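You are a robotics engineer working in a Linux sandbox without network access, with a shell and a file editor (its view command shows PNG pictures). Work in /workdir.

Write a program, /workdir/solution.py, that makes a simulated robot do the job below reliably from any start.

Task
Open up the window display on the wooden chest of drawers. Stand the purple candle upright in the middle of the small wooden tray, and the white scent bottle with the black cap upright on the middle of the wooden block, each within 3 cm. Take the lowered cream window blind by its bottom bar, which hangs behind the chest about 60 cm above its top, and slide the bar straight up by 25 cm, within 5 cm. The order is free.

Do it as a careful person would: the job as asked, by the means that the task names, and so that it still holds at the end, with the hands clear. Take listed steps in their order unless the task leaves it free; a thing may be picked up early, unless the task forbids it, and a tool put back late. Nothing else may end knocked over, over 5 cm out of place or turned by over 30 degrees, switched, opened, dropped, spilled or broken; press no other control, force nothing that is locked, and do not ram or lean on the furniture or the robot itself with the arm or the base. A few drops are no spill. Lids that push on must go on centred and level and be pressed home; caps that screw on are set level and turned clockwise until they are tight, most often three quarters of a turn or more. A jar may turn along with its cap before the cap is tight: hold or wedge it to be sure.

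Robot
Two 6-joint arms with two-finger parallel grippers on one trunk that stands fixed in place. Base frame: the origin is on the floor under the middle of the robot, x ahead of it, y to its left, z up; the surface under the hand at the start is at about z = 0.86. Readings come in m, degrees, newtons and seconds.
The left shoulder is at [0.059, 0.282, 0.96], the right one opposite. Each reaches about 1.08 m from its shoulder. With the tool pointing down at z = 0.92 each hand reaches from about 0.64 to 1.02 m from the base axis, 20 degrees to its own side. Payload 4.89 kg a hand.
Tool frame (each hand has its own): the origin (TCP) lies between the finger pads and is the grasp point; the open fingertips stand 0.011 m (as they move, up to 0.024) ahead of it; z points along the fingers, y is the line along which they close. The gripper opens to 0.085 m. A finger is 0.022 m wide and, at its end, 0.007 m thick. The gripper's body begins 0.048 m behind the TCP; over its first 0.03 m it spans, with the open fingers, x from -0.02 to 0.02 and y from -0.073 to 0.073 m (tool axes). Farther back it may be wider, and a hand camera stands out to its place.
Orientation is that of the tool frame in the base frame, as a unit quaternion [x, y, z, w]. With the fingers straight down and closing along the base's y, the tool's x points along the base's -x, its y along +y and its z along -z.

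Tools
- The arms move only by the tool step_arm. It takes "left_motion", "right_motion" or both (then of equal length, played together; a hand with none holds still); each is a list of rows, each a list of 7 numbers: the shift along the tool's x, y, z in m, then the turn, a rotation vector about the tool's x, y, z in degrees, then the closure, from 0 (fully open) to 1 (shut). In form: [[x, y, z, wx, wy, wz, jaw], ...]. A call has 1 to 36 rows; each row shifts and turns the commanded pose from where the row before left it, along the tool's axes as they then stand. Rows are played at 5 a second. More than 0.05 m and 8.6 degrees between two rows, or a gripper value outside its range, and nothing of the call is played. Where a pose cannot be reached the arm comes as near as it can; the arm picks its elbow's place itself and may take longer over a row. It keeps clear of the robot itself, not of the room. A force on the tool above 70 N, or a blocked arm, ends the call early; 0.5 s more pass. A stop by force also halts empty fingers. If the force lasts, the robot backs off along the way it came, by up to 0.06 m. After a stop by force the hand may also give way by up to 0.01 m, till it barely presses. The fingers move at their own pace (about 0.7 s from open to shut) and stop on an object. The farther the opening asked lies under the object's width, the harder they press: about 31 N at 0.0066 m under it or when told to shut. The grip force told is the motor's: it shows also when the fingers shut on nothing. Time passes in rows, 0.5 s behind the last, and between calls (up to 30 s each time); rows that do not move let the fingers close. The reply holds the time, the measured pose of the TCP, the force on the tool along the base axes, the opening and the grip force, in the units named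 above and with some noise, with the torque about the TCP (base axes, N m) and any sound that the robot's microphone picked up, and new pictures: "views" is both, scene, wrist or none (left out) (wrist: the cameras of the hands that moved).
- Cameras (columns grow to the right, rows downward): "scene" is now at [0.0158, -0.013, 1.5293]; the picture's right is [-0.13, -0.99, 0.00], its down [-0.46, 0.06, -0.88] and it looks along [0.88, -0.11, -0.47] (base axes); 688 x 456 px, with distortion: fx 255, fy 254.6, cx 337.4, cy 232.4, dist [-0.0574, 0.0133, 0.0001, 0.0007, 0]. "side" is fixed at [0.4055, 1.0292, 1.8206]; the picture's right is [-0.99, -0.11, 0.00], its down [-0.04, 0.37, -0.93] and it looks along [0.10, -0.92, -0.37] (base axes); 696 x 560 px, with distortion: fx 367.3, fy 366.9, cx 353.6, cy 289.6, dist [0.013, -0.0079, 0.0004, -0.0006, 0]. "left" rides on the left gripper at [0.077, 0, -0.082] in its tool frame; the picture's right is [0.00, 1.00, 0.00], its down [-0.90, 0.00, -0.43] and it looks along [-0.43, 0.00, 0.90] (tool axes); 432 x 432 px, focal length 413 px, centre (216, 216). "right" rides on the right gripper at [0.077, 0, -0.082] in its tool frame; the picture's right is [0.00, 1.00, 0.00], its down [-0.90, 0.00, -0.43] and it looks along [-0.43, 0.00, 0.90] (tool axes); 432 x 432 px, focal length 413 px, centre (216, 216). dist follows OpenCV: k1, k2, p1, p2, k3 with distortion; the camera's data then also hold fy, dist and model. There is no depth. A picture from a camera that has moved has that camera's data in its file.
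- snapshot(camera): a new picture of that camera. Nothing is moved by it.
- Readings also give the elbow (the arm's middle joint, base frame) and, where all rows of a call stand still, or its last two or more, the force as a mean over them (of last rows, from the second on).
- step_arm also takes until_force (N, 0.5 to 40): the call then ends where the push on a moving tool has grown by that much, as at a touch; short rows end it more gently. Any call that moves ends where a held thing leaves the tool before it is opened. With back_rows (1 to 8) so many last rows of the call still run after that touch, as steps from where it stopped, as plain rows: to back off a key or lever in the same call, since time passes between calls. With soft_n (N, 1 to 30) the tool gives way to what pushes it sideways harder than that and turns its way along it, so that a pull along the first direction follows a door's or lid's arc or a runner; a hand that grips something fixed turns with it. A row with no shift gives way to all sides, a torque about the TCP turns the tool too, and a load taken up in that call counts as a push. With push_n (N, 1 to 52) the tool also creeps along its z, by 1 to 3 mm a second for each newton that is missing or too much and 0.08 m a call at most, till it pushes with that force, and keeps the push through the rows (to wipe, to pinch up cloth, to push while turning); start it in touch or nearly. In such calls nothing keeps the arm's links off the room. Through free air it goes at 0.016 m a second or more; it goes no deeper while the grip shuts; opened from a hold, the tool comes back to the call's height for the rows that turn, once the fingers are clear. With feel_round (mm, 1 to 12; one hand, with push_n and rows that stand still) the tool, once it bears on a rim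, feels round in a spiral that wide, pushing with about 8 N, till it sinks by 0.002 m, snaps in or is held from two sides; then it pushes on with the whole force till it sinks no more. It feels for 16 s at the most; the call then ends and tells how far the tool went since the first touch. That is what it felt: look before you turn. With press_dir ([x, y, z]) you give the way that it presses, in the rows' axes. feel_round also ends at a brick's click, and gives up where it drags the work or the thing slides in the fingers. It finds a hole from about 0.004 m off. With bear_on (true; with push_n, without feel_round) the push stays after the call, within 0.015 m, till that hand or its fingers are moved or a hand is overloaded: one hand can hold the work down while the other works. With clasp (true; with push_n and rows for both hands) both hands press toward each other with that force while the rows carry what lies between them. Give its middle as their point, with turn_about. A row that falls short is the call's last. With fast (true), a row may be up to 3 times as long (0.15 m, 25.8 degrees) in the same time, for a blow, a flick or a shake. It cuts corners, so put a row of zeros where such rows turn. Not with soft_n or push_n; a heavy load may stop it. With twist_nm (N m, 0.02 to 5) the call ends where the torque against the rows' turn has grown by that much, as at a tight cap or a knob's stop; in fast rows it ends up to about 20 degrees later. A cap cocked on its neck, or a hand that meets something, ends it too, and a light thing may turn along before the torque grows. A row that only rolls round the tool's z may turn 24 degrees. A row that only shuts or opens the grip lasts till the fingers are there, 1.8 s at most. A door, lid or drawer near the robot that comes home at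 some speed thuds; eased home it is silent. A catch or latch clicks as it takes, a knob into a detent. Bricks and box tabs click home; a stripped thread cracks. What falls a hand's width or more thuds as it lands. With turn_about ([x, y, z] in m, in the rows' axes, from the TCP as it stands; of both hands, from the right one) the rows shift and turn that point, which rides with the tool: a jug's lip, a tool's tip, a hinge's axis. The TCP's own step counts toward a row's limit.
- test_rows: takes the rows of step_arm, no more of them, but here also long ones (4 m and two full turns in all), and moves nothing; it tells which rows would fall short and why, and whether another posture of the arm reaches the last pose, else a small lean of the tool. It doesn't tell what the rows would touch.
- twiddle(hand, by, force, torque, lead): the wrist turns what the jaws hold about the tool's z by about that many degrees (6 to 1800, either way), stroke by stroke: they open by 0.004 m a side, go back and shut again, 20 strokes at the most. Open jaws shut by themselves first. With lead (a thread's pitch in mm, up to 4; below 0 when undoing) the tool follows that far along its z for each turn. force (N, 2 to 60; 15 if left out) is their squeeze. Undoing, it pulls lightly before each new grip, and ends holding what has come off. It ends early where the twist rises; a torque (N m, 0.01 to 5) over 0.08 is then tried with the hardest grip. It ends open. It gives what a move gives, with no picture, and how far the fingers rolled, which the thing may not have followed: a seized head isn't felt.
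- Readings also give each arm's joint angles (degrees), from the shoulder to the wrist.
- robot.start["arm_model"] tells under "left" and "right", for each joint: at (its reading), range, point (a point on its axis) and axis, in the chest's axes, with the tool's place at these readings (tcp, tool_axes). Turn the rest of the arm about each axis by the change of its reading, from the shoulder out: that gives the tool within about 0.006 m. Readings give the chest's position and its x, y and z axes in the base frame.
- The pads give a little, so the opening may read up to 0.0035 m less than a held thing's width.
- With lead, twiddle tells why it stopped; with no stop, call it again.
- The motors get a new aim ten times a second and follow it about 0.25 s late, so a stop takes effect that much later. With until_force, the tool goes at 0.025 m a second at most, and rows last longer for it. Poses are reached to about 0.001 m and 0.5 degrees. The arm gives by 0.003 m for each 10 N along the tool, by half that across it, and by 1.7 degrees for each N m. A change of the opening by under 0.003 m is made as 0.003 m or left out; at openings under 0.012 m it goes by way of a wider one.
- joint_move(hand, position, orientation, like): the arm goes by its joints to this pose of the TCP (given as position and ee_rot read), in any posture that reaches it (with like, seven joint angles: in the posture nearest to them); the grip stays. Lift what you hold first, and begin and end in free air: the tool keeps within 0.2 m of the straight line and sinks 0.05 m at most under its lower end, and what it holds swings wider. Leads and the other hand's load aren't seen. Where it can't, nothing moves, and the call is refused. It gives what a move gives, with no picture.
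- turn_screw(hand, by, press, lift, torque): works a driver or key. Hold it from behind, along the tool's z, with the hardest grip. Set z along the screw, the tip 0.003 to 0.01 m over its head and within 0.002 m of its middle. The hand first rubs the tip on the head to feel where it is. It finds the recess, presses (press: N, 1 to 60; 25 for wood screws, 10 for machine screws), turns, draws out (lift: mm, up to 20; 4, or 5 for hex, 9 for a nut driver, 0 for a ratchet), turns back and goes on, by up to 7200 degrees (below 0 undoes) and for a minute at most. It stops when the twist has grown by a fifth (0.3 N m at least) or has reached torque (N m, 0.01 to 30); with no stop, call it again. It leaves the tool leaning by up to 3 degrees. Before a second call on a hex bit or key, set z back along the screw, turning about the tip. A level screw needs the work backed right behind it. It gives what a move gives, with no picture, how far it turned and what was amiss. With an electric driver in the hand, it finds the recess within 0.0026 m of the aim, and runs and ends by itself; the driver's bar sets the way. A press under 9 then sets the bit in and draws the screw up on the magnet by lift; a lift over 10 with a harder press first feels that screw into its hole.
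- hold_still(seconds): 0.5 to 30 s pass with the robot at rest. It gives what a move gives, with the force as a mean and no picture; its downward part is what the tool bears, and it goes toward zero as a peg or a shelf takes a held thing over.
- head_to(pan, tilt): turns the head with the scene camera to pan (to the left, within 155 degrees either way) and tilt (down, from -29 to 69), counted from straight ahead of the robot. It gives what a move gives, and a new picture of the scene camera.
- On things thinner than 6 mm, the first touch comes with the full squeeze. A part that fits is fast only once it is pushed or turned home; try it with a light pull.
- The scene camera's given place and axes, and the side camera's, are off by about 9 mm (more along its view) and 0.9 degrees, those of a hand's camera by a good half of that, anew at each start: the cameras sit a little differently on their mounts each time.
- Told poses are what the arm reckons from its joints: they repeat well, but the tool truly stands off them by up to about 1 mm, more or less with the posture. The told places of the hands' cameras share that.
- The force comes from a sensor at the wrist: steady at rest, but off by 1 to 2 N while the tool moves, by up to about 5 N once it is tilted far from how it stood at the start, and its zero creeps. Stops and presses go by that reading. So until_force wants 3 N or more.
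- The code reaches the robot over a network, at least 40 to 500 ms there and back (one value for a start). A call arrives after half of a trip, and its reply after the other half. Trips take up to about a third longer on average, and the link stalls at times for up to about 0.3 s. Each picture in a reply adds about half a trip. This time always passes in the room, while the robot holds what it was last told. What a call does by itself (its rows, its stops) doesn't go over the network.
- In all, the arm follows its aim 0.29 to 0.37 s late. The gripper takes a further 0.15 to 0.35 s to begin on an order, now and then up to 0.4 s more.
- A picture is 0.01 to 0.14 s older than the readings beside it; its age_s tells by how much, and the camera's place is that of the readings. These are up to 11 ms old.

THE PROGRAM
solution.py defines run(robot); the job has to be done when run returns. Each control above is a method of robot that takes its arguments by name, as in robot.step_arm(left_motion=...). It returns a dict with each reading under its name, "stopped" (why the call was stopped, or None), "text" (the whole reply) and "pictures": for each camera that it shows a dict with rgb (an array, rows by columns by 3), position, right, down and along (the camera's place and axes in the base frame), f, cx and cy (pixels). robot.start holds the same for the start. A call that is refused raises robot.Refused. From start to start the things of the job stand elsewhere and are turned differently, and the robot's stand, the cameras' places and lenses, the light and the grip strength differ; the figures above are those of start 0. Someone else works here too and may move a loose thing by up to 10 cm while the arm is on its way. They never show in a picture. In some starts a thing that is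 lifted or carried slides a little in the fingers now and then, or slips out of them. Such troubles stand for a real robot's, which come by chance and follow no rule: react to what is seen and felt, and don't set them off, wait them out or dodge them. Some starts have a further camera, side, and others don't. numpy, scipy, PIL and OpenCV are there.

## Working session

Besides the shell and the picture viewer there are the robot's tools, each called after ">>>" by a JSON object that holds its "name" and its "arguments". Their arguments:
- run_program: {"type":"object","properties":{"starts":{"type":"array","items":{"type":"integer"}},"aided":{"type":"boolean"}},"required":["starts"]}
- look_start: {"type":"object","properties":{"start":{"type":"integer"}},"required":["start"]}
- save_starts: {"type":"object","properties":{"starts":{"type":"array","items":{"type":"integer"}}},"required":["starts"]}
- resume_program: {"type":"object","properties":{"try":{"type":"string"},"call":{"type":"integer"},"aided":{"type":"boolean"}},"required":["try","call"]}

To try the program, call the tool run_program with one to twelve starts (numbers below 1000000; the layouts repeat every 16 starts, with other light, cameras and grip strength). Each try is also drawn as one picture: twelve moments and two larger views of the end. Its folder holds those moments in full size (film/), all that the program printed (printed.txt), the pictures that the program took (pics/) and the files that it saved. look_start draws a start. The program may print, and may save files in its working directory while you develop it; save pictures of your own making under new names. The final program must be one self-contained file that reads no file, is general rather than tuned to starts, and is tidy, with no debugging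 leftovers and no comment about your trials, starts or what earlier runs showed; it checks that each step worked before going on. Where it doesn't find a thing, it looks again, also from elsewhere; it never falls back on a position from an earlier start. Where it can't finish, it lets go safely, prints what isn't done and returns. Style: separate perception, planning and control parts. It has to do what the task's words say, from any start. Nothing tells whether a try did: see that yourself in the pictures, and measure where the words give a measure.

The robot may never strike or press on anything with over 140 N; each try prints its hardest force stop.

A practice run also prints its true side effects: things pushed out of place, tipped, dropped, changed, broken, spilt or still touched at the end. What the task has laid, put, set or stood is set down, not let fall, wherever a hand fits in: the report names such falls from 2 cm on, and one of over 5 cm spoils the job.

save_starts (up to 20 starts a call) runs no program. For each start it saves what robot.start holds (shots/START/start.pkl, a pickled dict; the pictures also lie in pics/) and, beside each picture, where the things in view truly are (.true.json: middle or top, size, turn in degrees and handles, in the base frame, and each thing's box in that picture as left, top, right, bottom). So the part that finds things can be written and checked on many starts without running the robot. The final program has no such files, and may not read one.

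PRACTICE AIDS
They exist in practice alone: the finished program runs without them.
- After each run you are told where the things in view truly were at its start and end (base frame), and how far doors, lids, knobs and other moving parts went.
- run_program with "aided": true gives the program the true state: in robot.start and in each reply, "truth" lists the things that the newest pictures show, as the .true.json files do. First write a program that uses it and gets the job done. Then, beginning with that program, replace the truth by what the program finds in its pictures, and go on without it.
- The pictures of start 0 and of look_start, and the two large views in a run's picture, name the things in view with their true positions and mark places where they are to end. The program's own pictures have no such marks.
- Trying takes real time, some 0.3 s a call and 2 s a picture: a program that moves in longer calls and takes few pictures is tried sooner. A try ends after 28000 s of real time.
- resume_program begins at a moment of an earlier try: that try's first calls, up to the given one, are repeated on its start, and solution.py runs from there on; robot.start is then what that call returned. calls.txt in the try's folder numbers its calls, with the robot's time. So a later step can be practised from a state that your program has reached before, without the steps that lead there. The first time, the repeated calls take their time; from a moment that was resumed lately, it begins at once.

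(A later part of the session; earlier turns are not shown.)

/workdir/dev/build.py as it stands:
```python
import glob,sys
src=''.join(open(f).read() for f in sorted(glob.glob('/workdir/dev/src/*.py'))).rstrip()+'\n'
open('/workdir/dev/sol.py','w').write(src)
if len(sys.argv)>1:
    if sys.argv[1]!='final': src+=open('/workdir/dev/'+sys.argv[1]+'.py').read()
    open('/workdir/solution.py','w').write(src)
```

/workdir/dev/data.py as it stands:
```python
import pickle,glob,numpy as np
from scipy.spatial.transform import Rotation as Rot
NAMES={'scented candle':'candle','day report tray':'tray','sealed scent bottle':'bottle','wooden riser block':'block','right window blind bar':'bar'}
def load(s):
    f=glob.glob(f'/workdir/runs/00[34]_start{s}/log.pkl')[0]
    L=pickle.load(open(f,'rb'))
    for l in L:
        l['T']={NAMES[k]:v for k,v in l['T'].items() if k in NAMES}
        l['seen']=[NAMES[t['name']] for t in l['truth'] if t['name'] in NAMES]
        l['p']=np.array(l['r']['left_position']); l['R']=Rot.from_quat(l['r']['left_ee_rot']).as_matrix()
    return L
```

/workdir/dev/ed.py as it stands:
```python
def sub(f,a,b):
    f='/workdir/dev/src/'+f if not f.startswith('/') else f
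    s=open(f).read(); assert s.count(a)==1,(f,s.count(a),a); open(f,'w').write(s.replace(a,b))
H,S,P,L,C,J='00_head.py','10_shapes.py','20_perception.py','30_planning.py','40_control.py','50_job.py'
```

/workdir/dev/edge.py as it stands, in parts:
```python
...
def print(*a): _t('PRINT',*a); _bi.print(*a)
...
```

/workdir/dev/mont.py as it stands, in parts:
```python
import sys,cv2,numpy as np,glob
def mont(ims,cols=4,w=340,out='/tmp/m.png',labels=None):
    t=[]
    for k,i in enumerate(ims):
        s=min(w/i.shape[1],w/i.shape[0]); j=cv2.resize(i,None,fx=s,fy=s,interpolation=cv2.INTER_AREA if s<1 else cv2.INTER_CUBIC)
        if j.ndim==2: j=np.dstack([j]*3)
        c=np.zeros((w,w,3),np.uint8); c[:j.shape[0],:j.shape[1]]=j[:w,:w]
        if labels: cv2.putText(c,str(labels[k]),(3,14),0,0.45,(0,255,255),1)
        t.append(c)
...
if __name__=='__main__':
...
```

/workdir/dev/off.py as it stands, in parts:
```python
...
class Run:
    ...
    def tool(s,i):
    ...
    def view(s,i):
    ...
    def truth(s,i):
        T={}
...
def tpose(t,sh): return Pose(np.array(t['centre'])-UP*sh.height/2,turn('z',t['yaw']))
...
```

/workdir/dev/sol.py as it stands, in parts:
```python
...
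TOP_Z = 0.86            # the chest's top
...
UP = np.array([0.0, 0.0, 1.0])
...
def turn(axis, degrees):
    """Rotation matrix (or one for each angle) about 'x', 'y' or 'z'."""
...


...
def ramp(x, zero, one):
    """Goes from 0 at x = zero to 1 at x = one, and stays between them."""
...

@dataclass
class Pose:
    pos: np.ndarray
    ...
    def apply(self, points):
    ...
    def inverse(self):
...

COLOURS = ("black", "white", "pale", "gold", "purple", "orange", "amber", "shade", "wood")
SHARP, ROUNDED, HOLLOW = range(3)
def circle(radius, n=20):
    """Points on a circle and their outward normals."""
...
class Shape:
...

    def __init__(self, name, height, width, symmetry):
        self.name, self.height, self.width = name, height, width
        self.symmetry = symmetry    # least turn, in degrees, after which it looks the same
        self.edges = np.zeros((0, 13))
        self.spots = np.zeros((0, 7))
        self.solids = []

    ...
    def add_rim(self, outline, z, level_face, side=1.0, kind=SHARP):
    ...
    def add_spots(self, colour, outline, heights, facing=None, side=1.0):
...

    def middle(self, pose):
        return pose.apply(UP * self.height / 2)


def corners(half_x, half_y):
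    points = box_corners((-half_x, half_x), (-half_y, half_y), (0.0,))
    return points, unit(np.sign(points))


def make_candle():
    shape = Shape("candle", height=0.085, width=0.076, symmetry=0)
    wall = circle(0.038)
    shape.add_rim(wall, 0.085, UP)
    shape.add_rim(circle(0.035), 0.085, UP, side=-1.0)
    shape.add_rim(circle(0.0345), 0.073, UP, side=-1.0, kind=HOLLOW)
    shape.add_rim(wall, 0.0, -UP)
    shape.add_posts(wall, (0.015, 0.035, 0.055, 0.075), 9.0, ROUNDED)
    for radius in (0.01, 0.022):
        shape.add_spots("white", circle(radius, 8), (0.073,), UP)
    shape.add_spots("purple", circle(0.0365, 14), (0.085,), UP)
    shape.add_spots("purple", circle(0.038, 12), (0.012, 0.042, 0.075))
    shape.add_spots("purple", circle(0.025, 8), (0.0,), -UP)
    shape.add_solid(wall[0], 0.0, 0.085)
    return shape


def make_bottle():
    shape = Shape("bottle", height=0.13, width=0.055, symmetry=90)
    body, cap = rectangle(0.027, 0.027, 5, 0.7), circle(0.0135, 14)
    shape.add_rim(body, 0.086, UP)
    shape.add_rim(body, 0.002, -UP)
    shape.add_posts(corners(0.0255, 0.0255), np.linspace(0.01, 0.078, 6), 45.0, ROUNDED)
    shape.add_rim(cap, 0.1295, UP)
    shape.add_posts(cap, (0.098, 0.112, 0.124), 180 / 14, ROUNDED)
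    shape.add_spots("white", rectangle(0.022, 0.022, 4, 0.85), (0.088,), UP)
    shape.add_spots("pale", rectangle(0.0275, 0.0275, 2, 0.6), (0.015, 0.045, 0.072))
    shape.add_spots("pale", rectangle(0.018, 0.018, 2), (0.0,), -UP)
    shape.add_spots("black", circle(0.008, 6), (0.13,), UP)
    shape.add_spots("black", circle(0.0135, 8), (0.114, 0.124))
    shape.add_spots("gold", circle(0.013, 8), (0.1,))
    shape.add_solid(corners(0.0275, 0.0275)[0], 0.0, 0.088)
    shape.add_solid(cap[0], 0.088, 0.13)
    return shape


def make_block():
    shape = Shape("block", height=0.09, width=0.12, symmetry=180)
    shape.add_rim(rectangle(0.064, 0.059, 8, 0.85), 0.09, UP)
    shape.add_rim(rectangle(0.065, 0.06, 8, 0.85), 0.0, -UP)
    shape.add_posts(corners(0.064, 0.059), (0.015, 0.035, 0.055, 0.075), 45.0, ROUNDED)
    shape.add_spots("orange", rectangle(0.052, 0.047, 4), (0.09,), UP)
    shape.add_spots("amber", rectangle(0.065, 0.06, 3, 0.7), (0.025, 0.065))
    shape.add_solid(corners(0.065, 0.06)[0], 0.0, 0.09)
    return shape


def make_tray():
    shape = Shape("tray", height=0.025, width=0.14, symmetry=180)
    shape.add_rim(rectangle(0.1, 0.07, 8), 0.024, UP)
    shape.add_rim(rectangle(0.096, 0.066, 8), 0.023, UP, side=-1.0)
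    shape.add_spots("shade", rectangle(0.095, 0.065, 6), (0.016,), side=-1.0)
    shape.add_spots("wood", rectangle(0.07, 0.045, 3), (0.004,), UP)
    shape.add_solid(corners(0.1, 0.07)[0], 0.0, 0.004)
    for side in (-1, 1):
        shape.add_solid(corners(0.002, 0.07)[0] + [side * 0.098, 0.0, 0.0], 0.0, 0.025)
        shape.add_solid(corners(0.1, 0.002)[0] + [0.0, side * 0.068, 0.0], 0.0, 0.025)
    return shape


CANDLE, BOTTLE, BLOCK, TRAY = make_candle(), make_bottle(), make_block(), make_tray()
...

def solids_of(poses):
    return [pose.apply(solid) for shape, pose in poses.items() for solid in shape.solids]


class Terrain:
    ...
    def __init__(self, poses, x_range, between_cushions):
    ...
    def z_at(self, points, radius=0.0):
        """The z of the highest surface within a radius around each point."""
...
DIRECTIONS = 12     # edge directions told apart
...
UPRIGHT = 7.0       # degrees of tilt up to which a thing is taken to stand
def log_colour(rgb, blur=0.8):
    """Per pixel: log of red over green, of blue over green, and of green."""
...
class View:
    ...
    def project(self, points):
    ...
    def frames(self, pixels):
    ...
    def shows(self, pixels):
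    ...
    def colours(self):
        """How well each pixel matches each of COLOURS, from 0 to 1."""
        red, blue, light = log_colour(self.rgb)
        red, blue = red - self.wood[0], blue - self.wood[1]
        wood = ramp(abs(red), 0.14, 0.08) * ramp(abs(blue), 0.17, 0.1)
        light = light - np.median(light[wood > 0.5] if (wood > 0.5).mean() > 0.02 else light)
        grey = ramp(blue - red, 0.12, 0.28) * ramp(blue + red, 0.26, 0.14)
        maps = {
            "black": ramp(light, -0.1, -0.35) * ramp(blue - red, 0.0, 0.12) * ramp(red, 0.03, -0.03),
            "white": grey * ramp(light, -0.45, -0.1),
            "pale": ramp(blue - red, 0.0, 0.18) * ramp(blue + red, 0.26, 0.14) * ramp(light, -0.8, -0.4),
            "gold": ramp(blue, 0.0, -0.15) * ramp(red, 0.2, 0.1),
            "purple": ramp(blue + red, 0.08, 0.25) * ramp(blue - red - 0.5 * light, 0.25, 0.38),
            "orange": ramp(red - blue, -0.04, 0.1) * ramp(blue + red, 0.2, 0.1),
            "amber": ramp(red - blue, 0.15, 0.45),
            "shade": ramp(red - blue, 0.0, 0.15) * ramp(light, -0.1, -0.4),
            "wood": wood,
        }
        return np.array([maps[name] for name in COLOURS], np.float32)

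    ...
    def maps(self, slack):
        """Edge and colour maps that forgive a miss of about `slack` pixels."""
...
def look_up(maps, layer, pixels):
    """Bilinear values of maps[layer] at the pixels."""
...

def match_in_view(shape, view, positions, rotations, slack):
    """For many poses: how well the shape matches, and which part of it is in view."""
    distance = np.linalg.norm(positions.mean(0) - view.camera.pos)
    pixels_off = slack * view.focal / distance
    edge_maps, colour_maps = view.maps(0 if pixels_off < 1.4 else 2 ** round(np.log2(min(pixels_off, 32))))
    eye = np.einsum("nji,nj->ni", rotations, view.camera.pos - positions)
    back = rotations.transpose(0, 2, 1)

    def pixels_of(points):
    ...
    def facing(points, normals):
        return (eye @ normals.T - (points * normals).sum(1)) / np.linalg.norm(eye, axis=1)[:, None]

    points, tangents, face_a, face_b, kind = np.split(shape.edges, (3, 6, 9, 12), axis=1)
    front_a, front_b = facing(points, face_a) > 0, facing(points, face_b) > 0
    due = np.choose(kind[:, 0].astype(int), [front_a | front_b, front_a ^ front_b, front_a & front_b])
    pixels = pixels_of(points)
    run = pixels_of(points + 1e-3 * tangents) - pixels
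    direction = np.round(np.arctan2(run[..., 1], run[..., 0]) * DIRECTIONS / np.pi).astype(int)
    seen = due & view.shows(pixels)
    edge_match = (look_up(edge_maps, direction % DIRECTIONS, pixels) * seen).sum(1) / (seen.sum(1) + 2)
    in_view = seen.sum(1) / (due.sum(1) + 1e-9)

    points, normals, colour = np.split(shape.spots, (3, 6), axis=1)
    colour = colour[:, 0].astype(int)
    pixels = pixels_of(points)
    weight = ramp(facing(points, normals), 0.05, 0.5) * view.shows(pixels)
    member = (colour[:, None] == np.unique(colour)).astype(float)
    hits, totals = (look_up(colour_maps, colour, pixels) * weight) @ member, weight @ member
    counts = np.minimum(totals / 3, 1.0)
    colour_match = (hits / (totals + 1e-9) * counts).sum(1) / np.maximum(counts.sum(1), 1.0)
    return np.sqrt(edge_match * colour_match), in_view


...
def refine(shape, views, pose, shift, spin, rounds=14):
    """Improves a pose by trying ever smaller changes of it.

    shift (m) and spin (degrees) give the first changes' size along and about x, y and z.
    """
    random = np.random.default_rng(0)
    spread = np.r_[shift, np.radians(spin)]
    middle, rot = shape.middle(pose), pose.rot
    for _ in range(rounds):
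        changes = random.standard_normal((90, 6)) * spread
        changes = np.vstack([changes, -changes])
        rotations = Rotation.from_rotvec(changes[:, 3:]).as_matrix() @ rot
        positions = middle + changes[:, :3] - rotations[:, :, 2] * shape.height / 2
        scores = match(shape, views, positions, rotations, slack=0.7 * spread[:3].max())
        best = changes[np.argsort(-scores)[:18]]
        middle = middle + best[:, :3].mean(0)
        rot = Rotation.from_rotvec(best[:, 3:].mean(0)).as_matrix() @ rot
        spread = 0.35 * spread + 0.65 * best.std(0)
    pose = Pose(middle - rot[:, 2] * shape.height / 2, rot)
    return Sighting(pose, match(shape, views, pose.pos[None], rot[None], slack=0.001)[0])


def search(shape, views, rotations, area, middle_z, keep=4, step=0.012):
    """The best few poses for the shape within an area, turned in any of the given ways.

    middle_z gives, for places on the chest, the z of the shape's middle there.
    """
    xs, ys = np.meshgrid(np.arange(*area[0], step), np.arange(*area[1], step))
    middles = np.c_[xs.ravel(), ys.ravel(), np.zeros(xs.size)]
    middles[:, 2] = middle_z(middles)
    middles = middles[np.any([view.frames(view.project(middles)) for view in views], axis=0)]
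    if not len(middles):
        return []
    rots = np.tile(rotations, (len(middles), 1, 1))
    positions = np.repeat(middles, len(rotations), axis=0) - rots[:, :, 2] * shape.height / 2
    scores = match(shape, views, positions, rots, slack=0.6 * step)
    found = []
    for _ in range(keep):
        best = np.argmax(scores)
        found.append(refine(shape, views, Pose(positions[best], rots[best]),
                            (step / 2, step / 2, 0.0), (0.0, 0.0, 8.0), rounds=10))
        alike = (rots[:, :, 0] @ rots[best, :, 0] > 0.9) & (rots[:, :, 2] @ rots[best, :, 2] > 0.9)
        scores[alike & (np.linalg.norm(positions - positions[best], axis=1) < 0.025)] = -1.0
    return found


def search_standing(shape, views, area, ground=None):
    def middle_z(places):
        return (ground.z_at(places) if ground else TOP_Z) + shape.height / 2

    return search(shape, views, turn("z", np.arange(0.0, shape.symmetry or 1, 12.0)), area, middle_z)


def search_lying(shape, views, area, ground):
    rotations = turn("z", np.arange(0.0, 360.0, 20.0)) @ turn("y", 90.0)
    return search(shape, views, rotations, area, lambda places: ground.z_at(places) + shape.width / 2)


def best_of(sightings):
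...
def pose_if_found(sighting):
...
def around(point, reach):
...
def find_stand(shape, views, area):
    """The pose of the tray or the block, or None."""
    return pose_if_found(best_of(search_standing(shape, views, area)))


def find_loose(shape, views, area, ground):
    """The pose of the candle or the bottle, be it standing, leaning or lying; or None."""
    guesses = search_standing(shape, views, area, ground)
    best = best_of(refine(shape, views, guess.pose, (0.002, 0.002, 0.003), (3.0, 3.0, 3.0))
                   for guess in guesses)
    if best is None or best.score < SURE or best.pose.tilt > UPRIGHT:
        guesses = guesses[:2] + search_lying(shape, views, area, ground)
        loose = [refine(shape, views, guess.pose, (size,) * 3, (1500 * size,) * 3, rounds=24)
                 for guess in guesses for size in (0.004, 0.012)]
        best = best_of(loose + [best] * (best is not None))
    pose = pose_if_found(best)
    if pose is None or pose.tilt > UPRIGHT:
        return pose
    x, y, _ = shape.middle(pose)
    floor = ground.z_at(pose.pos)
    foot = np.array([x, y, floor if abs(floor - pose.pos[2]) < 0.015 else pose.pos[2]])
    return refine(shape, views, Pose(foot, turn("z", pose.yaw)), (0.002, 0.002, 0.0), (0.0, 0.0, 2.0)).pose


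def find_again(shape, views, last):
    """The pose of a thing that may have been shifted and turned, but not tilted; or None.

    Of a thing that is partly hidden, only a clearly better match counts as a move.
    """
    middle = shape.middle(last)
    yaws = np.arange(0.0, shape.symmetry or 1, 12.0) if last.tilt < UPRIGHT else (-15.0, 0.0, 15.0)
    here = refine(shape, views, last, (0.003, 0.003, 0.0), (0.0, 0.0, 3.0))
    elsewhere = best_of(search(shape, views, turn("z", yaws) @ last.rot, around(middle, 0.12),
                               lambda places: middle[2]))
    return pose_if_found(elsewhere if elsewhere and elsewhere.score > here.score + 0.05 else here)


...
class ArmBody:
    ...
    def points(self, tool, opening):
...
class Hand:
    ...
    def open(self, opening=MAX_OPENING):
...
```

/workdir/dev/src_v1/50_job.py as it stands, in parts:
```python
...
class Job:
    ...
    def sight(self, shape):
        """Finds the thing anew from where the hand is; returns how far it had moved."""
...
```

View /tmp/m.png

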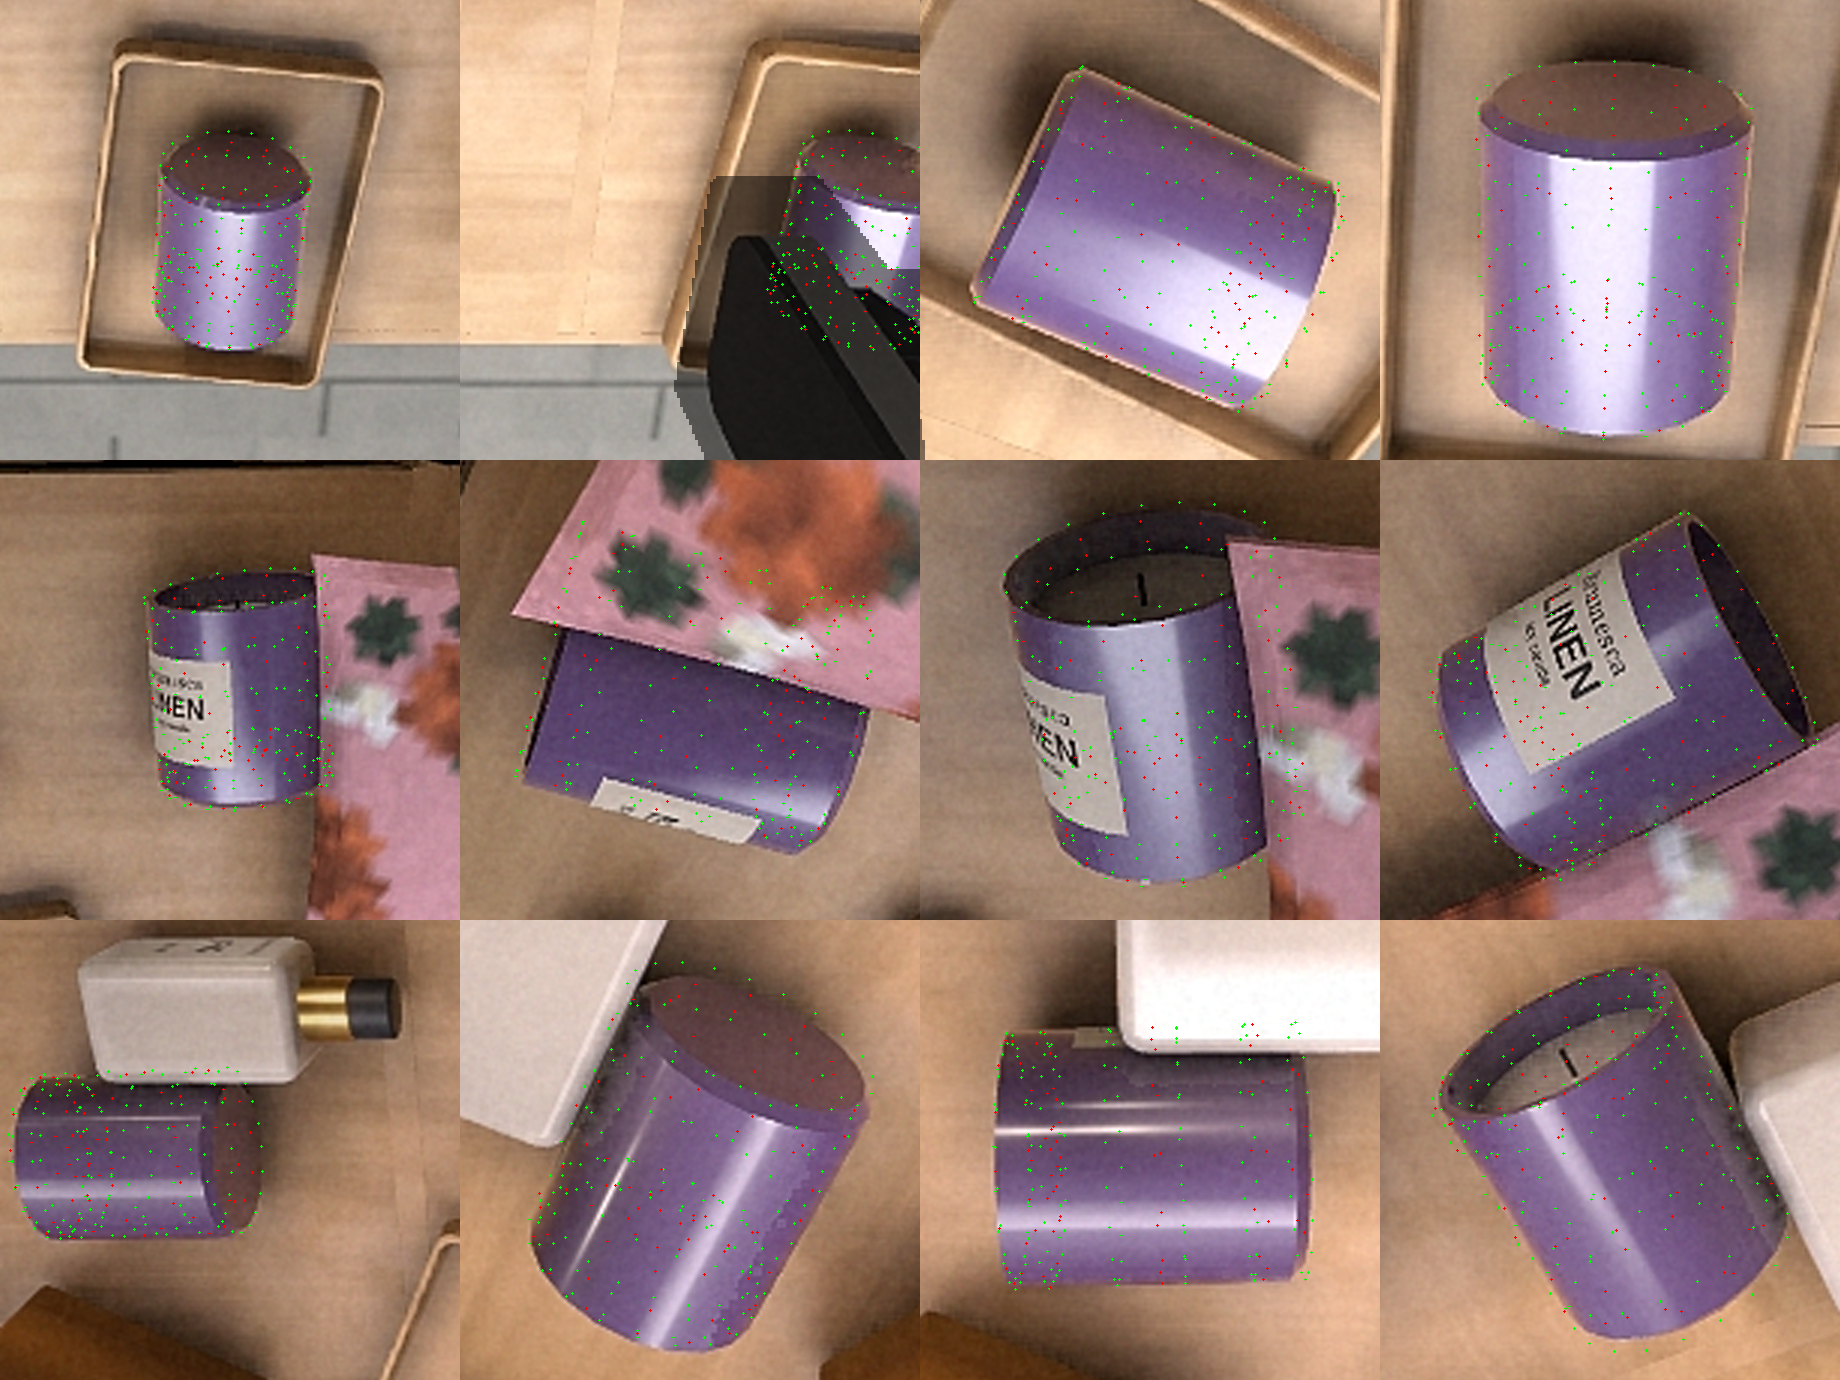

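```bash
cd /workdir; cat > /tmp/a.py <<'E'
import sys; sys.path.insert(0,'/workdir/dev')
from off import *
def stats(v,p,tag):
    red,blue,light=log_colour(v.rgb); red=red-v.wood[0]; blue=blue-v.wood[1]
    eye=p.inverse().apply(v.camera.pos)
    pts=np.vstack([circle(r,12)[0] for r in (.008,.016,.024)])
    if eye[2]>.1:
        P=pts+.073*UP; ex=P+(eye-P)*(.012/(eye[2]-.073)); P=P[np.hypot(ex[:,0],ex[:,1])<.031]; n='wax '
    else: P=pts; n='base'
    f=abs(eye[2]-(.08 if eye[2]>.1 else 0))/np.linalg.norm(eye)
    if f<.2 or len(P)<4: return
    u=v.project(p.apply(P)); u=u[v.shows(u)].round().astype(int)
    if len(u)<4: return
    r,b=red[u[:,1],u[:,0]],blue[u[:,1],u[:,0]]
    print(tag,n,f'facing {f:.2f} b+r',np.percentile(b+r,[20,50,80]).round(2),'b-r',np.percentile(b-r,[20,50,80]).round(2),'rgb',np.median(v.rgb[u[:,1],u[:,0]],0))
for s,I,az in ((17,(10,12,13,14),-1),(19,(18,23,24,25),-171),(16,(38,43,44,45),-88),(16,(10,11,12,13,14),-25),(20,(12,13,14,16),177),(21,(12,13,14,16),183),(17,(36,38,39,40),-90)):
    R=Run(f'007_start{s}'); T=R.truth(I[1]); c=np.array(T['candle']['centre'])
    V=[R.view(i) for i in I]; rot=turn('z',az)@turn('y',90)
    p=Pose(c-rot[:,2]*.0425,rot)
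    for i,v in zip(I,V): stats(v,p,(s,i))
for s in (16,17,18,19,20,21):
    R=Run(f'007_start{s}')
    for i,l in enumerate(R.L[:10]):
        if R.tool(i).rot[2,2]<-.9 and i in (5,9): stats(R.view(i),tpose(R.truth(i)['candle'],CANDLE),('st',s,i))
E
python3 /tmp/a.py
```

```text
(17, 10) base facing 0.50 b+r [0.27 0.3  0.33] b-r [0.11 0.13 0.15] rgb [74.  51.5 49. ]
(17, 13) base facing 0.32 b+r [0.17 0.19 0.22] b-r [0.05 0.07 0.08] rgb [98.5 71.  61.5]
(19, 23) base facing 0.24 b+r [0.41 0.58 0.67] b-r [0.28 0.62 0.66] rgb [ 86.5  67.5 103. ]
(19, 24) wax  facing 0.38 b+r [0.   0.03 0.06] b-r [0.17 0.19 0.21] rgb [54. 46. 39.]
(16, 38) base facing 0.33 b+r [0.28 0.31 0.32] b-r [0.16 0.18 0.2 ] rgb [88.  60.5 59. ]
(16, 43) base facing 0.38 b+r [0.32 0.35 0.37] b-r [0.2  0.22 0.23] rgb [96. 66. 67.]
(16, 45) wax  facing 0.34 b+r [0.07 0.08 0.09] b-r [0.31 0.32 0.34] rgb [125. 107.  99.]
(16, 10) base facing 0.52 b+r [0.41 0.43 0.46] b-r [0.25 0.26 0.27] rgb [90. 60. 64.]
(16, 11) base facing 0.35 b+r [0.31 0.34 0.36] b-r [0.17 0.18 0.19] rgb [116.  78.  77.]
(16, 12) base facing 0.28 b+r [0.21 0.24 0.25] b-r [0.08 0.1  0.11] rgb [113.5  78.   69. ]
(16, 13) base facing 0.37 b+r [0.33 0.35 0.37] b-r [0.17 0.19 0.2 ] rgb [108.   74.   72.5]
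(20, 13) wax  facing 0.40 b+r [0.01 0.02 0.1 ] b-r [0.26 0.27 0.36] rgb [134.  122.5 107.5]
(20, 16) base facing 0.25 b+r [0.15 0.18 0.2 ] b-r [0.06 0.1  0.12] rgb [126.5  97.   84. ]
(21, 13) wax  facing 0.38 b+r [-0.01  0.03  0.04] b-r [0.17 0.19 0.23] rgb [62. 57. 46.]
(17, 38) base facing 0.35 b+r [0.25 0.27 0.3 ] b-r [0.14 0.15 0.17] rgb [122.  90.  85.]
(17, 40) wax  facing 0.35 b+r [0.07 0.08 0.09] b-r [0.34 0.35 0.37] rgb [149. 135. 128.]
('st', 16, 5) wax  facing 0.82 b+r [0.05 0.06 0.06] b-r [0.44 0.44 0.45] rgb [233. 214. 208.]
('st', 16, 9) wax  facing 0.62 b+r [0.05 0.05 0.06] b-r [0.44 0.45 0.45] rgb [224.  205.5 199. ]
('st', 17, 5) wax  facing 0.83 b+r [0.05 0.06 0.06] b-r [0.45 0.46 0.46] rgb [210.  204.  200.5]
('st', 17, 9) wax  facing 0.64 b+r [0.05 0.06 0.06] b-r [0.45 0.46 0.46] rgb [209.  202.5 199.5]
('st', 18, 5) wax  facing 0.81 b+r [0.06 0.06 0.06] b-r [0.46 0.47 0.47] rgb [209.  200.5 200. ]
('st', 18, 9) wax  facing 0.60 b+r [0.05 0.06 0.06] b-r [0.46 0.47 0.47] rgb [182.  175.5 174. ]
('st', 19, 5) wax  facing 0.85 b+r [0.04 0.05 0.06] b-r [0.42 0.43 0.44] rgb [175. 166. 163.]
('st', 20, 5) wax  facing 0.82 b+r [0.05 0.06 0.06] b-r [0.42 0.43 0.44] rgb [243.  237.  231.5]
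('st', 20, 9) wax  facing 0.62 b+r [0.05 0.05 0.06] b-r [0.43 0.44 0.44] rgb [247. 242. 235.]
('st', 21, 5) wax  facing 0.82 b+r [0.06 0.06 0.07] b-r [0.44 0.45 0.45] rgb [172.  176.5 177. ]
('st', 21, 9) wax  facing 0.63 b+r [0.06 0.06 0.07] b-r [0.44 0.45 0.46] rgb [188. 191. 193.]
```

```bash
cd /workdir; cp -r dev/src dev/src_v2; cat > /tmp/e.py <<'E'
import sys; sys.path.insert(0,'/workdir/dev')
from ed import *
sub(S,'''COLOURS = ("black", "white", "pale", "gold", "purple", "orange", "amber", "shade", "wood")''',
'''COLOURS = ("black", "white", "pale", "gold", "purple", "mauve", "wax", "orange", "amber", "shade", "wood")''')
sub(S,'''    def __init__(self, name, height, width, symmetry):
        self.name, self.height, self.width = name, height, width
        self.symmetry = symmetry    # least turn, in degrees, after which it looks the same
''','''    def __init__(self, name, height, width, symmetry, mark, mouth=0.0):
        self.name, self.height, self.width = name, height, width
        self.symmetry = symmetry    # least turn, in degrees, after which it looks the same
        self.mark = COLOURS.index(mark)     # the colour without which it isn't recognised
        self.mouth = mouth          # radius of the opening in its top
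''')
sub(S,'''    def middle(self, pose):
        return pose.apply(UP * self.height / 2)
''','''    def middle(self, pose):
        return pose.apply(UP * self.height / 2)

    def place(self, pose):
        """The point under its middle at the height of its lowest point."""
        return np.r_[self.middle(pose)[:2], pose.apply(np.vstack(self.solids))[:, 2].min()]

    def positions(self, places, rotations):
        """Where its foot is when it rests at these places, turned in these ways."""
        positions = places - rotations[..., 2] * self.height / 2
        lowest = (rotations[..., 2, :] @ np.vstack(self.solids).T).min(-1)
        positions[..., 2] = np.maximum(places[..., 2], TOP_Z) - lowest
        return positions

    def exposed(self, points, eyes):
        """For each eye and point, in its own frame: whether the mouth's wall leaves the point in sight."""
        sunk = (np.hypot(*points[:, :2].T) < self.mouth) & (points[:, 2] > self.height / 2)
        exposed = np.ones((len(eyes), len(points)), bool)
        rays = eyes[:, None] - points[sunk]
        at_rim = points[sunk] + rays * (self.height - points[sunk, 2:]) / np.maximum(rays[..., 2:], 1e-3)
        exposed[:, sunk] = np.hypot(at_rim[..., 0], at_rim[..., 1]) < self.mouth
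        return exposed
''')
sub(S,'symmetry=0)','symmetry=0, mark="purple", mouth=0.035)')
sub(S,'symmetry=90)','symmetry=90, mark="black")')
sub(S,'width=0.12, symmetry=180)','width=0.12, symmetry=180, mark="orange")')
sub(S,'width=0.14, symmetry=180)','width=0.14, symmetry=180, mark="wood")')
sub(S,'shape.add_rim(wall, 0.0, -UP)','shape.add_rim(wall, 0.003, -UP)')
sub(S,'shape.add_spots("white", circle(radius, 8), (0.073,), UP)','shape.add_spots("wax", circle(radius, 10), (0.073,), UP)')
sub(S,'for radius in (0.01, 0.022):','for radius in (0.012, 0.025):')
sub(S,'shape.add_spots("purple", circle(0.025, 8), (0.0,), -UP)','shape.add_spots("mauve", circle(0.022, 12), (0.0,), -UP)')
sub(S,'''


def solids_of''','''

def solids_of''')
sub(P,'''            "orange":''','''            "mauve": ramp(blue + red, 0.08, 0.18) * ramp(red, -0.04, 0.03),
            "wax": ramp(blue + red, 0.24, 0.14) * ramp(red, 0.0, -0.07),
            "orange":''')
sub(P,'''    seen = due & view.shows(pixels)
''','''    due &= shape.exposed(points, eye)
    seen = due & view.shows(pixels)
''')
sub(P,'''    weight = ramp(facing(points, normals), 0.05, 0.5) * view.shows(pixels)
    member = (colour[:, None] == np.unique(colour)).astype(float)
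    hits, totals = (look_up(colour_maps, colour, pixels) * weight) @ member, weight @ member
    counts = np.minimum(totals / 3, 1.0)
    colour_match = (hits / (totals + 1e-9) * counts).sum(1) / np.maximum(counts.sum(1), 1.0)
    return np.sqrt(edge_match * colour_match), in_view
''','''    weight = ramp(facing(points, normals), 0.05, 0.5) * shape.exposed(points, eye) * view.shows(pixels)
    member = np.eye(len(COLOURS))[colour]
    hits = (look_up(colour_maps, colour, pixels) * weight) @ member / (weight @ member + 1e-9)
    counts = np.minimum(weight @ member / 3, 1.0)
    colour_match = (hits * counts).sum(1) / np.maximum(counts.sum(1), 1.0)
    return (np.sqrt(edge_match * colour_match * ramp(hits[:, shape.mark], 0.0, 0.4)),
            in_view * ramp(counts[:, shape.mark], 0.0, 0.5))
''')
sub(P,'''    middle, rot = shape.middle(pose), pose.rot
''','''    place, rot = shape.place(pose), pose.rot
''')
sub(P,'''        positions = middle + changes[:, :3] - rotations[:, :, 2] * shape.height / 2
''','''        positions = shape.positions(place + changes[:, :3], rotations)
''')
sub(P,'''        middle = middle + best[:, :3].mean(0)
''','''        place = place + best[:, :3].mean(0)
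''')
sub(P,'''    pose = Pose(middle - rot[:, 2] * shape.height / 2, rot)
''','''    pose = Pose(shape.positions(place, rot), rot)
''')
sub(P,'''def search(shape, views, rotations, area, middle_z, keep=4, step=0.012):''','''def search(shape, views, rotations, area, ground_z, keep=4, step=0.012):''')
sub(P,'''    middle_z gives, for places on the chest, the z of the shape's middle there.
''','''    ground_z gives, for places on the chest, the z at which the shape would rest there.
''')
sub(P,'''    middles = np.c_[xs.ravel(), ys.ravel(), np.zeros(xs.size)]
    middles[:, 2] = middle_z(middles)
    middles = middles[np.any([view.frames(view.project(middles)) for view in views], axis=0)]
    if not len(middles):
        return []
    rots = np.tile(rotations, (len(middles), 1, 1))
    positions = np.repeat(middles, len(rotations), axis=0) - rots[:, :, 2] * shape.height / 2
''','''    places = np.c_[xs.ravel(), ys.ravel(), np.zeros(xs.size)]
    places[:, 2] = ground_z(places)
    middles = places + UP * shape.height / 2
    places = places[np.any([view.frames(view.project(middles)) for view in views], axis=0)]
    if not len(places):
        return []
    rots = np.tile(rotations, (len(places), 1, 1))
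    positions = shape.positions(np.repeat(places, len(rotations), axis=0), rots)
''')
sub(P,'''def search_standing(shape, views, area, ground=None):
    def middle_z(places):
        return (ground.z_at(places) if ground else TOP_Z) + shape.height / 2

    return search(shape, views, turn("z", np.arange(0.0, shape.symmetry or 1, 12.0)), area, middle_z)


def search_lying(shape, views, area, ground):
    rotations = turn("z", np.arange(0.0, 360.0, 20.0)) @ turn("y", 90.0)
    return search(shape, views, rotations, area, lambda places: ground.z_at(places) + shape.width / 2)
''','''def upright_turns(shape):
    return turn("z", np.arange(0.0, shape.symmetry or 1, 12.0))
''')
sub(P,'''    return pose_if_found(best_of(search_standing(shape, views, area)))''','''    return pose_if_found(best_of(search(shape, views, upright_turns(shape), area, lambda places: TOP_Z)))''')
sub(P,'''    guesses = search_standing(shape, views, area, ground)
''','''    guesses = search(shape, views, upright_turns(shape), area, ground.z_at)
''')
sub(P,'''        guesses = guesses[:2] + search_lying(shape, views, area, ground)
        loose = [refine(shape, views, guess.pose, (size,) * 3, (1500 * size,) * 3, rounds=24)
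                 for guess in guesses for size in (0.004, 0.012)]
''','''        lying_turns = turn("z", np.arange(0.0, 360.0, 20.0)) @ turn("y", 90.0)
        guesses = guesses[:2] + search(shape, views, lying_turns, area, ground.z_at)
        loose = [refine(shape, views, guess.pose, shift, (spin,) * 3, rounds=24) for guess in guesses
                 for shift, spin in (((0.004, 0.004, 0.0), 6.0), ((0.012, 0.012, 0.01), 18.0))]
''')
sub(P,'''    middle = shape.middle(last)
    yaws = np.arange(0.0, shape.symmetry or 1, 12.0) if last.tilt < UPRIGHT else (-15.0, 0.0, 15.0)
''','''    place = shape.place(last)
    turns = upright_turns(shape) if last.tilt < UPRIGHT else turn("z", (-15.0, 0.0, 15.0))
''')
sub(P,'''    elsewhere = best_of(search(shape, views, turn("z", yaws) @ last.rot, around(middle, 0.12),
                               lambda places: middle[2]))
''','''    elsewhere = best_of(search(shape, views, turns @ last.rot, around(place, 0.12), lambda places: place[2]))
''')
E
python3 /tmp/e.py; python3 dev/build.py; time python3 dev/ev3.py '007*'
```

```text
007_start16 #10 candle e [-1  3  2] tilt 90/90 az -23 s0.63 | bottle e [1 2 0] tilt 0/0 az 0 s0.63 | block 4 | tray 4 12s
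      study #12 candle e [0 1 1] tilt 89/90 az -24 s0.60 flipped 0.54
007_start16 #18 candle e [ 2  3 -1] tilt 89/90 az -24 s0.62 | bottle e [-1  3 13] tilt 116/90 az 166 !!! s0.59 | block 5 | tray 4 16s
007_start16 #38 candle e [2 1 2] tilt 88/90 az -90 s0.64 | bottle e [ 2  4 11] tilt 106/90 az 91 !!! s0.61 | block 4 | tray 3 15s
      study #40 candle e [0 1 1] tilt 91/90 az -89 s0.60 flipped 0.47
      study #40 bottle e [-2  1  2] tilt 89/90 az 91 s0.58 flipped 0.17
      study #43 candle e [-1  1  2] tilt 91/90 az -89 s0.61 flipped 0.47
007_start17 #10 candle e [11 -1 14] tilt 52/90 az -4 !!! s0.64 | bottle e [3 0 0] tilt 0/0 az 0 s0.64 | block 3 | tray 4 11s
      study #12 candle e [1 0 3] tilt 90/90 az -1 s0.59 flipped 0.57
007_start17 #18 candle e [11 -3 14] tilt 51/90 az -4 !!! s0.63 | bottle e [ 4 -1 10] tilt 97/90 az 90 s0.64 | block 3 | tray 4 16s
      study #20 bottle e [2 0 4] tilt 90/90 az 91 s0.58 flipped 0.12
      study #23 candle e [0 0 3] tilt 91/90 az -1 s0.60 flipped 0.57
007_start17 #29 candle e [ 5  0 -4] tilt 91/90 az -2 s0.63 | bottle e [ 3 -1  0] tilt 0/0 az 0 s0.68 | block 3 | tray 3 12s
      study #31 candle e [0 0 4] tilt 91/90 az -2 s0.59 flipped 0.56
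007_start17 #36 candle e [ 1 -2  3] tilt 86/90 az -91 s0.61 | bottle e [ 4 -1  0] tilt 0/0 az 0 s0.68 | block 3 | tray 1 12s
      study #38 candle e [0 0 3] tilt 91/90 az -89 s0.65 flipped 0.50
007_start18 #12 candle e [-2  2  0] tilt 25/24 az -167 s0.72 | bottle e [-1  0  0] tilt 0/0 az 0 s0.66 | block 2 | tray 4 11s
      study #14 candle e [ 0 -1  0] tilt 24/24 az -174 s0.73 flipped 0.39
007_start18 #25 candle e [ 0  1 -3] tilt 0/0 az 0 s0.69 | bottle e [-2  2  6] tilt 103/90 az -153 !!! s0.61 | block 1 | tray 4 10s
      study #27 bottle e [-1 -1  1] tilt 90/90 az -156 s0.58 flipped 0.15
007_start19 #10 candle e [-2  3  1] tilt 0/0 az 0 s0.70 | bottle e [-3  4  5] tilt 98/90 az 114 s0.61 | block 3 | tray 5 10s
      study #12 bottle e [-3  2  2] tilt 92/90 az 116 s0.56 flipped 0.24
007_start19 #18 candle e [-2  3  1] tilt 92/90 az -172 s0.59 | bottle e [-3  3  5] tilt 98/90 az 115 s0.63 | block 3 | tray 5 15s
      study #20 bottle e [-1  1  2] tilt 90/90 az 116 s0.57 flipped 0.23
      study #23 candle e [-1  2  0] tilt 91/90 az -172 s0.51 flipped 0.42
007_start19 #29 candle e [-2  1  1] tilt 91/90 az -171 s0.58 | bottle e [1 3 0] tilt 0/0 az 0 s0.67 | block 3 | tray 5 12s
      study #31 candle e [0 1 0] tilt 91/90 az -172 s0.54 flipped 0.46
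007_start20 #10 candle e [-9  3  0] tilt 90/90 az 177 s0.70 | bottle e [-8  2  0] tilt 0/0 az 0 s0.65 | block 12 | tray 12 13s
      study #12 candle e [-3  2  0] tilt 90/90 az 176 s0.59 flipped 0.47
007_start20 #25 candle e [-9  3  0] tilt 90/90 az 177 s0.69 | bottle e [-7  3 10] tilt 107/90 az 157 !!! s0.61 | block 11 | tray 12 16s
007_start20 #155 candle e [-9  4  0] tilt 90/90 az 177 s0.68 | bottle e [-8  3  8] tilt 106/90 az 160 !!! s0.60 | block 11 | tray 12 15s
007_start21 #10 candle e [-2 -3  0] tilt 91/90 az -176 s0.65 | bottle e [-1 -4  0] tilt 0/0 az 0 s0.57 | block 4 | tray 5 11s
      study #12 candle e [ 0 -3  1] tilt 91/90 az -176 s0.60 flipped 0.47
007_start21 #25 candle e [-2 -3  0] tilt 90/90 az -176 s0.64 | bottle e [-3 -4  8] tilt 110/90 az -176 !!! s0.62 | block 5 | tray 5 15s
      study #27 bottle e [-1 -3  3] tilt 97/90 az 180 s0.55 flipped 0.13
      study #30 candle e [ 0 -3  1] tilt 92/90 az -176 s0.59 flipped 0.47
007_start21 #36 candle e [-2 -3  0] tilt 90/90 az -176 s0.65 | bottle e [ 0 -4  0] tilt 0/0 az 0 s0.67 | block 4 | tray 5 12s
      study #38 candle e [ 0 -2  1] tilt 91/90 az -176 s0.59 flipped 0.48
real	3m6.466s
user	5m59.827s
sys	0m3.453s
```

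```bash
cd /workdir; cat > /tmp/e.py <<'E'
import sys,re; sys.path.insert(0,'/workdir/dev')
from ed import *
s=open('/workdir/dev/src/'+P).read()
a=s.index('def match_in_view'); b=s.index('@dataclass\nclass Sighting')
s=s[:a]+'''def evidence(shape, view, positions, rotations, slack):
    """What a view shows of the shape in each of many poses.

    Gives the part of its edges that is in sight, the edges' summed match and their
    number, and for each colour the spots' summed match and their weight.
    """
    distance = np.linalg.norm(positions.mean(0) - view.camera.pos)
    pixels_off = slack * view.focal / distance
    edge_maps, colour_maps = view.maps(0 if pixels_off < 1.4 else 2 ** round(np.log2(min(pixels_off, 32))))
    eyes = np.einsum("nji,nj->ni", rotations, view.camera.pos - positions)

    def pixels_of(points):
        return view.project(points @ rotations.transpose(0, 2, 1) + positions[:, None])

    def facing(points, normals):
        return (eyes @ normals.T - (points * normals).sum(1)) / np.linalg.norm(eyes, axis=1)[:, None]

    points, tangents, face_a, face_b, kind = np.split(shape.edges, (3, 6, 9, 12), axis=1)
    front_a, front_b = facing(points, face_a) > 0, facing(points, face_b) > 0
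    due = np.choose(kind[:, 0].astype(int), [front_a | front_b, front_a ^ front_b, front_a & front_b])
    due &= shape.exposed(points, eyes)
    pixels = pixels_of(points)
    run = pixels_of(points + 1e-3 * tangents) - pixels
    direction = np.round(np.arctan2(run[..., 1], run[..., 0]) * DIRECTIONS / np.pi).astype(int)
    seen = due & view.shows(pixels)
    edge_hits = (look_up(edge_maps, direction % DIRECTIONS, pixels) * seen).sum(1)

    points, normals, colour = np.split(shape.spots, (3, 6), axis=1)
    colour = colour[:, 0].astype(int)
    pixels = pixels_of(points)
    weight = ramp(facing(points, normals), 0.05, 0.5) * shape.exposed(points, eyes) * view.shows(pixels)
    member = np.eye(len(COLOURS))[colour]
    return (seen.sum(1) / (due.sum(1) + 1e-9), edge_hits, seen.sum(1),
            (look_up(colour_maps, colour, pixels) * weight) @ member, weight @ member)


def match(shape, views, positions, rotations, slack):
    """How well the shape fits the views in each of many poses, from 0 to 1.

    A pose that is mostly out of sight loses, and so does one that lacks the shape's mark.
    """
    scores = []
    for i in range(0, len(positions), 1500):
        parts = [evidence(shape, view, positions[i:i + 1500], rotations[i:i + 1500], slack) for view in views]
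        in_sight, edge_hits, edges, colour_hits, weights = map(sum, zip(*parts))
        colours, counts = colour_hits / (weights + 1e-9), np.minimum(weights / 3, 1.0)
        colour_match = (colours * counts).sum(1) / np.maximum(counts.sum(1), 1.0)
        marked = ramp((colours * counts)[:, shape.mark], 0.0, 0.4)
        scores.append(np.sqrt(edge_hits / (edges + 2) * colour_match * marked) * ramp(in_sight, 0.0, 0.7))
    return np.concatenate(scores)


'''+s[b:]
open('/workdir/dev/src/'+P,'w').write(s)
E
python3 /tmp/e.py; python3 dev/build.py; time python3 dev/ev3.py '007*' | cut -c1-150; cat dev/ev1.py | head -40
```

```text
007_start16 #10 candle e [1 3 1] tilt 88/90 az -24 s0.63 | bottle e [1 2 0] tilt 0/0 az 0 s0.63 | block 4 | tray 4 12s
      study #12 candle e [0 0 1] tilt 89/90 az -24 s0.61 flipped 0.49
007_start16 #18 candle e [0 4 1] tilt 90/90 az -24 s0.63 | bottle e [156 119  10] tilt 108/90 az -112 !!! s0.29 | block 4 | tray 4 16s
007_start16 #38 candle e [2 1 3] tilt 86/90 az -91 s0.65 | bottle e [-2  4 14] tilt 107/90 az 86 !!! s0.60 | block 4 | tray 3 16s
      study #40 candle e [0 1 1] tilt 90/90 az -89 s0.64 flipped 0.39
      study #40 bottle e [-2  1  2] tilt 89/90 az 91 s0.55 flipped 0.22
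      study #43 candle e [-1  1  1] tilt 91/90 az -89 s0.64 flipped 0.36
007_start17 #10 candle e [ 6  1 -4] tilt 90/90 az -2 s0.63 | bottle e [2 0 0] tilt 0/0 az 0 s0.64 | block 3 | tray 4 12s
      study #12 candle e [1 0 2] tilt 90/90 az -2 s0.60 flipped 0.56
007_start17 #18 candle e [ 6  0 -4] tilt 90/90 az -2 s0.63 | bottle e [ 3 -1 10] tilt 96/90 az 91 s0.64 | block 4 | tray 4 17s
      study #20 bottle e [2 0 4] tilt 89/90 az 91 s0.56 flipped 0.18
      study #23 candle e [1 0 1] tilt 91/90 az -2 s0.61 flipped 0.55
007_start17 #29 candle e [ 6  0 -4] tilt 90/90 az -1 s0.65 | bottle e [ 3 -1  0] tilt 0/0 az 0 s0.64 | block 3 | tray 3 12s
      study #31 candle e [0 1 1] tilt 92/90 az -1 s0.59 flipped 0.55
007_start17 #36 candle e [ 1 -2  3] tilt 86/90 az -92 s0.61 | bottle e [ 2 -2  0] tilt 0/0 az 0 s0.64 | block 3 | tray 1 12s
      study #38 candle e [1 0 3] tilt 91/90 az -89 s0.68 flipped 0.38
007_start18 #12 candle e [-1  0  1] tilt 25/24 az -172 s0.72 | bottle e [-1  0  0] tilt 0/0 az 0 s0.66 | block 1 | tray 4 12s
      study #14 candle e [0 0 0] tilt 24/24 az -174 s0.73 flipped 0.43
007_start18 #25 candle e [ 0  1 -3] tilt 0/0 az 0 s0.69 | bottle e [-3  2  6] tilt 103/90 az -153 !!! s0.62 | block 1 | tray 4 10s
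      study #27 bottle e [-1 -1  1] tilt 90/90 az -156 s0.58 flipped 0.20
007_start19 #10 candle e [-1  3  1] tilt 0/0 az 0 s0.71 | bottle e [-3  4  5] tilt 98/90 az 114 s0.62 | block 3 | tray 5 10s
      study #12 bottle e [-3  1  2] tilt 89/90 az 117 s0.53 flipped 0.21
007_start19 #18 candle e [-2  3  1] tilt 92/90 az -172 s0.59 | bottle e [-3  3  5] tilt 98/90 az 115 s0.63 | block 3 | tray 5 16s
      study #20 bottle e [-1  1  2] tilt 90/90 az 116 s0.55 flipped 0.18
      study #23 candle e [0 1 2] tilt 93/90 az -172 s0.56 flipped 0.39
007_start19 #29 candle e [-2  1  1] tilt 91/90 az -171 s0.58 | bottle e [1 3 0] tilt 0/0 az 0 s0.66 | block 3 | tray 5 11s
      study #31 candle e [-1  2  1] tilt 91/90 az -173 s0.58 flipped 0.40
007_start20 #10 candle e [-9  3  0] tilt 90/90 az 177 s0.70 | bottle e [-8  2  0] tilt 0/0 az 0 s0.65 | block 12 | tray 12 12s
      study #12 candle e [-3  1  0] tilt 90/90 az 177 s0.62 flipped 0.42
007_start20 #25 candle e [-9  3  0] tilt 90/90 az 177 s0.69 | bottle e [-8  2  8] tilt 106/90 az 161 !!! s0.61 | block 11 | tray 12 15s
007_start20 #155 candle e [-9  4  0] tilt 90/90 az 177 s0.69 | bottle e [-8  3  8] tilt 106/90 az 160 !!! s0.61 | block 11 | tray 12 15s
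007_start21 #10 candle e [-2 -3  1] tilt 92/90 az -176 s0.66 | bottle e [-1 -4  0] tilt 0/0 az 0 s0.59 | block 4 | tray 5 11s
      study #12 candle e [ 0 -3  1] tilt 91/90 az -176 s0.63 flipped 0.41
007_start21 #25 candle e [-1 -4  2] tilt 93/90 az -177 s0.65 | bottle e [-3 -4  9] tilt 110/90 az -176 !!! s0.62 | block 5 | tray 5 15s
      study #27 bottle e [-2 -2  2] tilt 89/90 az -180 s0.54 flipped 0.15
      study #30 candle e [ 0 -2  1] tilt 91/90 az -176 s0.62 flipped 0.41
007_start21 #36 candle e [-2 -3  0] tilt 90/90 az -176 s0.66 | bottle e [ 0 -4  0] tilt 0/0 az 0 s0.67 | block 4 | tray 5 11s
      study #38 candle e [ 0 -2  0] tilt 91/90 az -176 s0.63 flipped 0.41
import sys,time; sys.path.insert(0,'/workdir/dev')
from data import *; from sol import *
SH={'candle':CANDLE,'bottle':BOTTLE,'block':BLOCK,'tray':TRAY}
def mk(l,corr,wood):
    tool=Pose(l['p'],l['R']); pic=dict(l['pic'])
    v=View(pic,corr); v.wood=wood; return v.without([tool.apply(s) for s in finger_solids(l['r']['left_width'])])
def prep(s):
    L=load(s); l=[l for l in L if l['tag']=='barF'][1]
    tool=Pose(l['pic']['position']-l['R']@CAMERA_IN_TOOL,l['R'])
    corr=camera_correction(View(l['pic']),tool)
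    wood=mk([l for l in L if l['tag']=='over'][1],corr,None).wood_colour()
    return L,corr,wood
def err(f,t,sh):
    yaw=np.degrees(np.arctan2(f.pose.rot[1,0],f.pose.rot[0,0])); dy=(yaw-t['yaw']+sh.symmetry/2)%sh.symmetry-sh.symmetry/2 if sh.symmetry else 0
    return ((sh.middle(f.pose)-t['centre'])*1000).round().astype(int).tolist(),round(dy),round(float(f.score),2)
if __name__=='__main__':
  for s in range(16):
    L,corr,wood=prep(s); t0=time.time()
    h=find_bar([mk(l,corr,wood) for l in L if l['tag']=='barF']); h2=find_bar([mk(l,corr,wood) for l in L if l['tag'] in('barF','barN')][:3])
    H=L[0]['T']['bar']['handles'][0]
    out=f'{s} bar {None if h is None else ((h-H)*1000).round()} {None if h2 is None else ((h2-H)*1000).round()} wood {np.round(wood,2)}'
    l=[l for l in L if l['tag']=='over'][1]; v=mk(l,corr,wood)
    for n,sh in SH.items():
        F=search(sh,[v],standing(sh),TOP_Z); f=best_of(F)
        o=[x.score for x in F if np.linalg.norm(x.pose.pos-f.pose.pos)>0.03]
        out+=f' | {n} {err(f,l["T"][n],sh)} {max(o,default=0):.2f}'
    print(out,round(time.time()-t0),flush=True)
real	3m8.291s
user	6m1.479s
sys	0m4.354s
```

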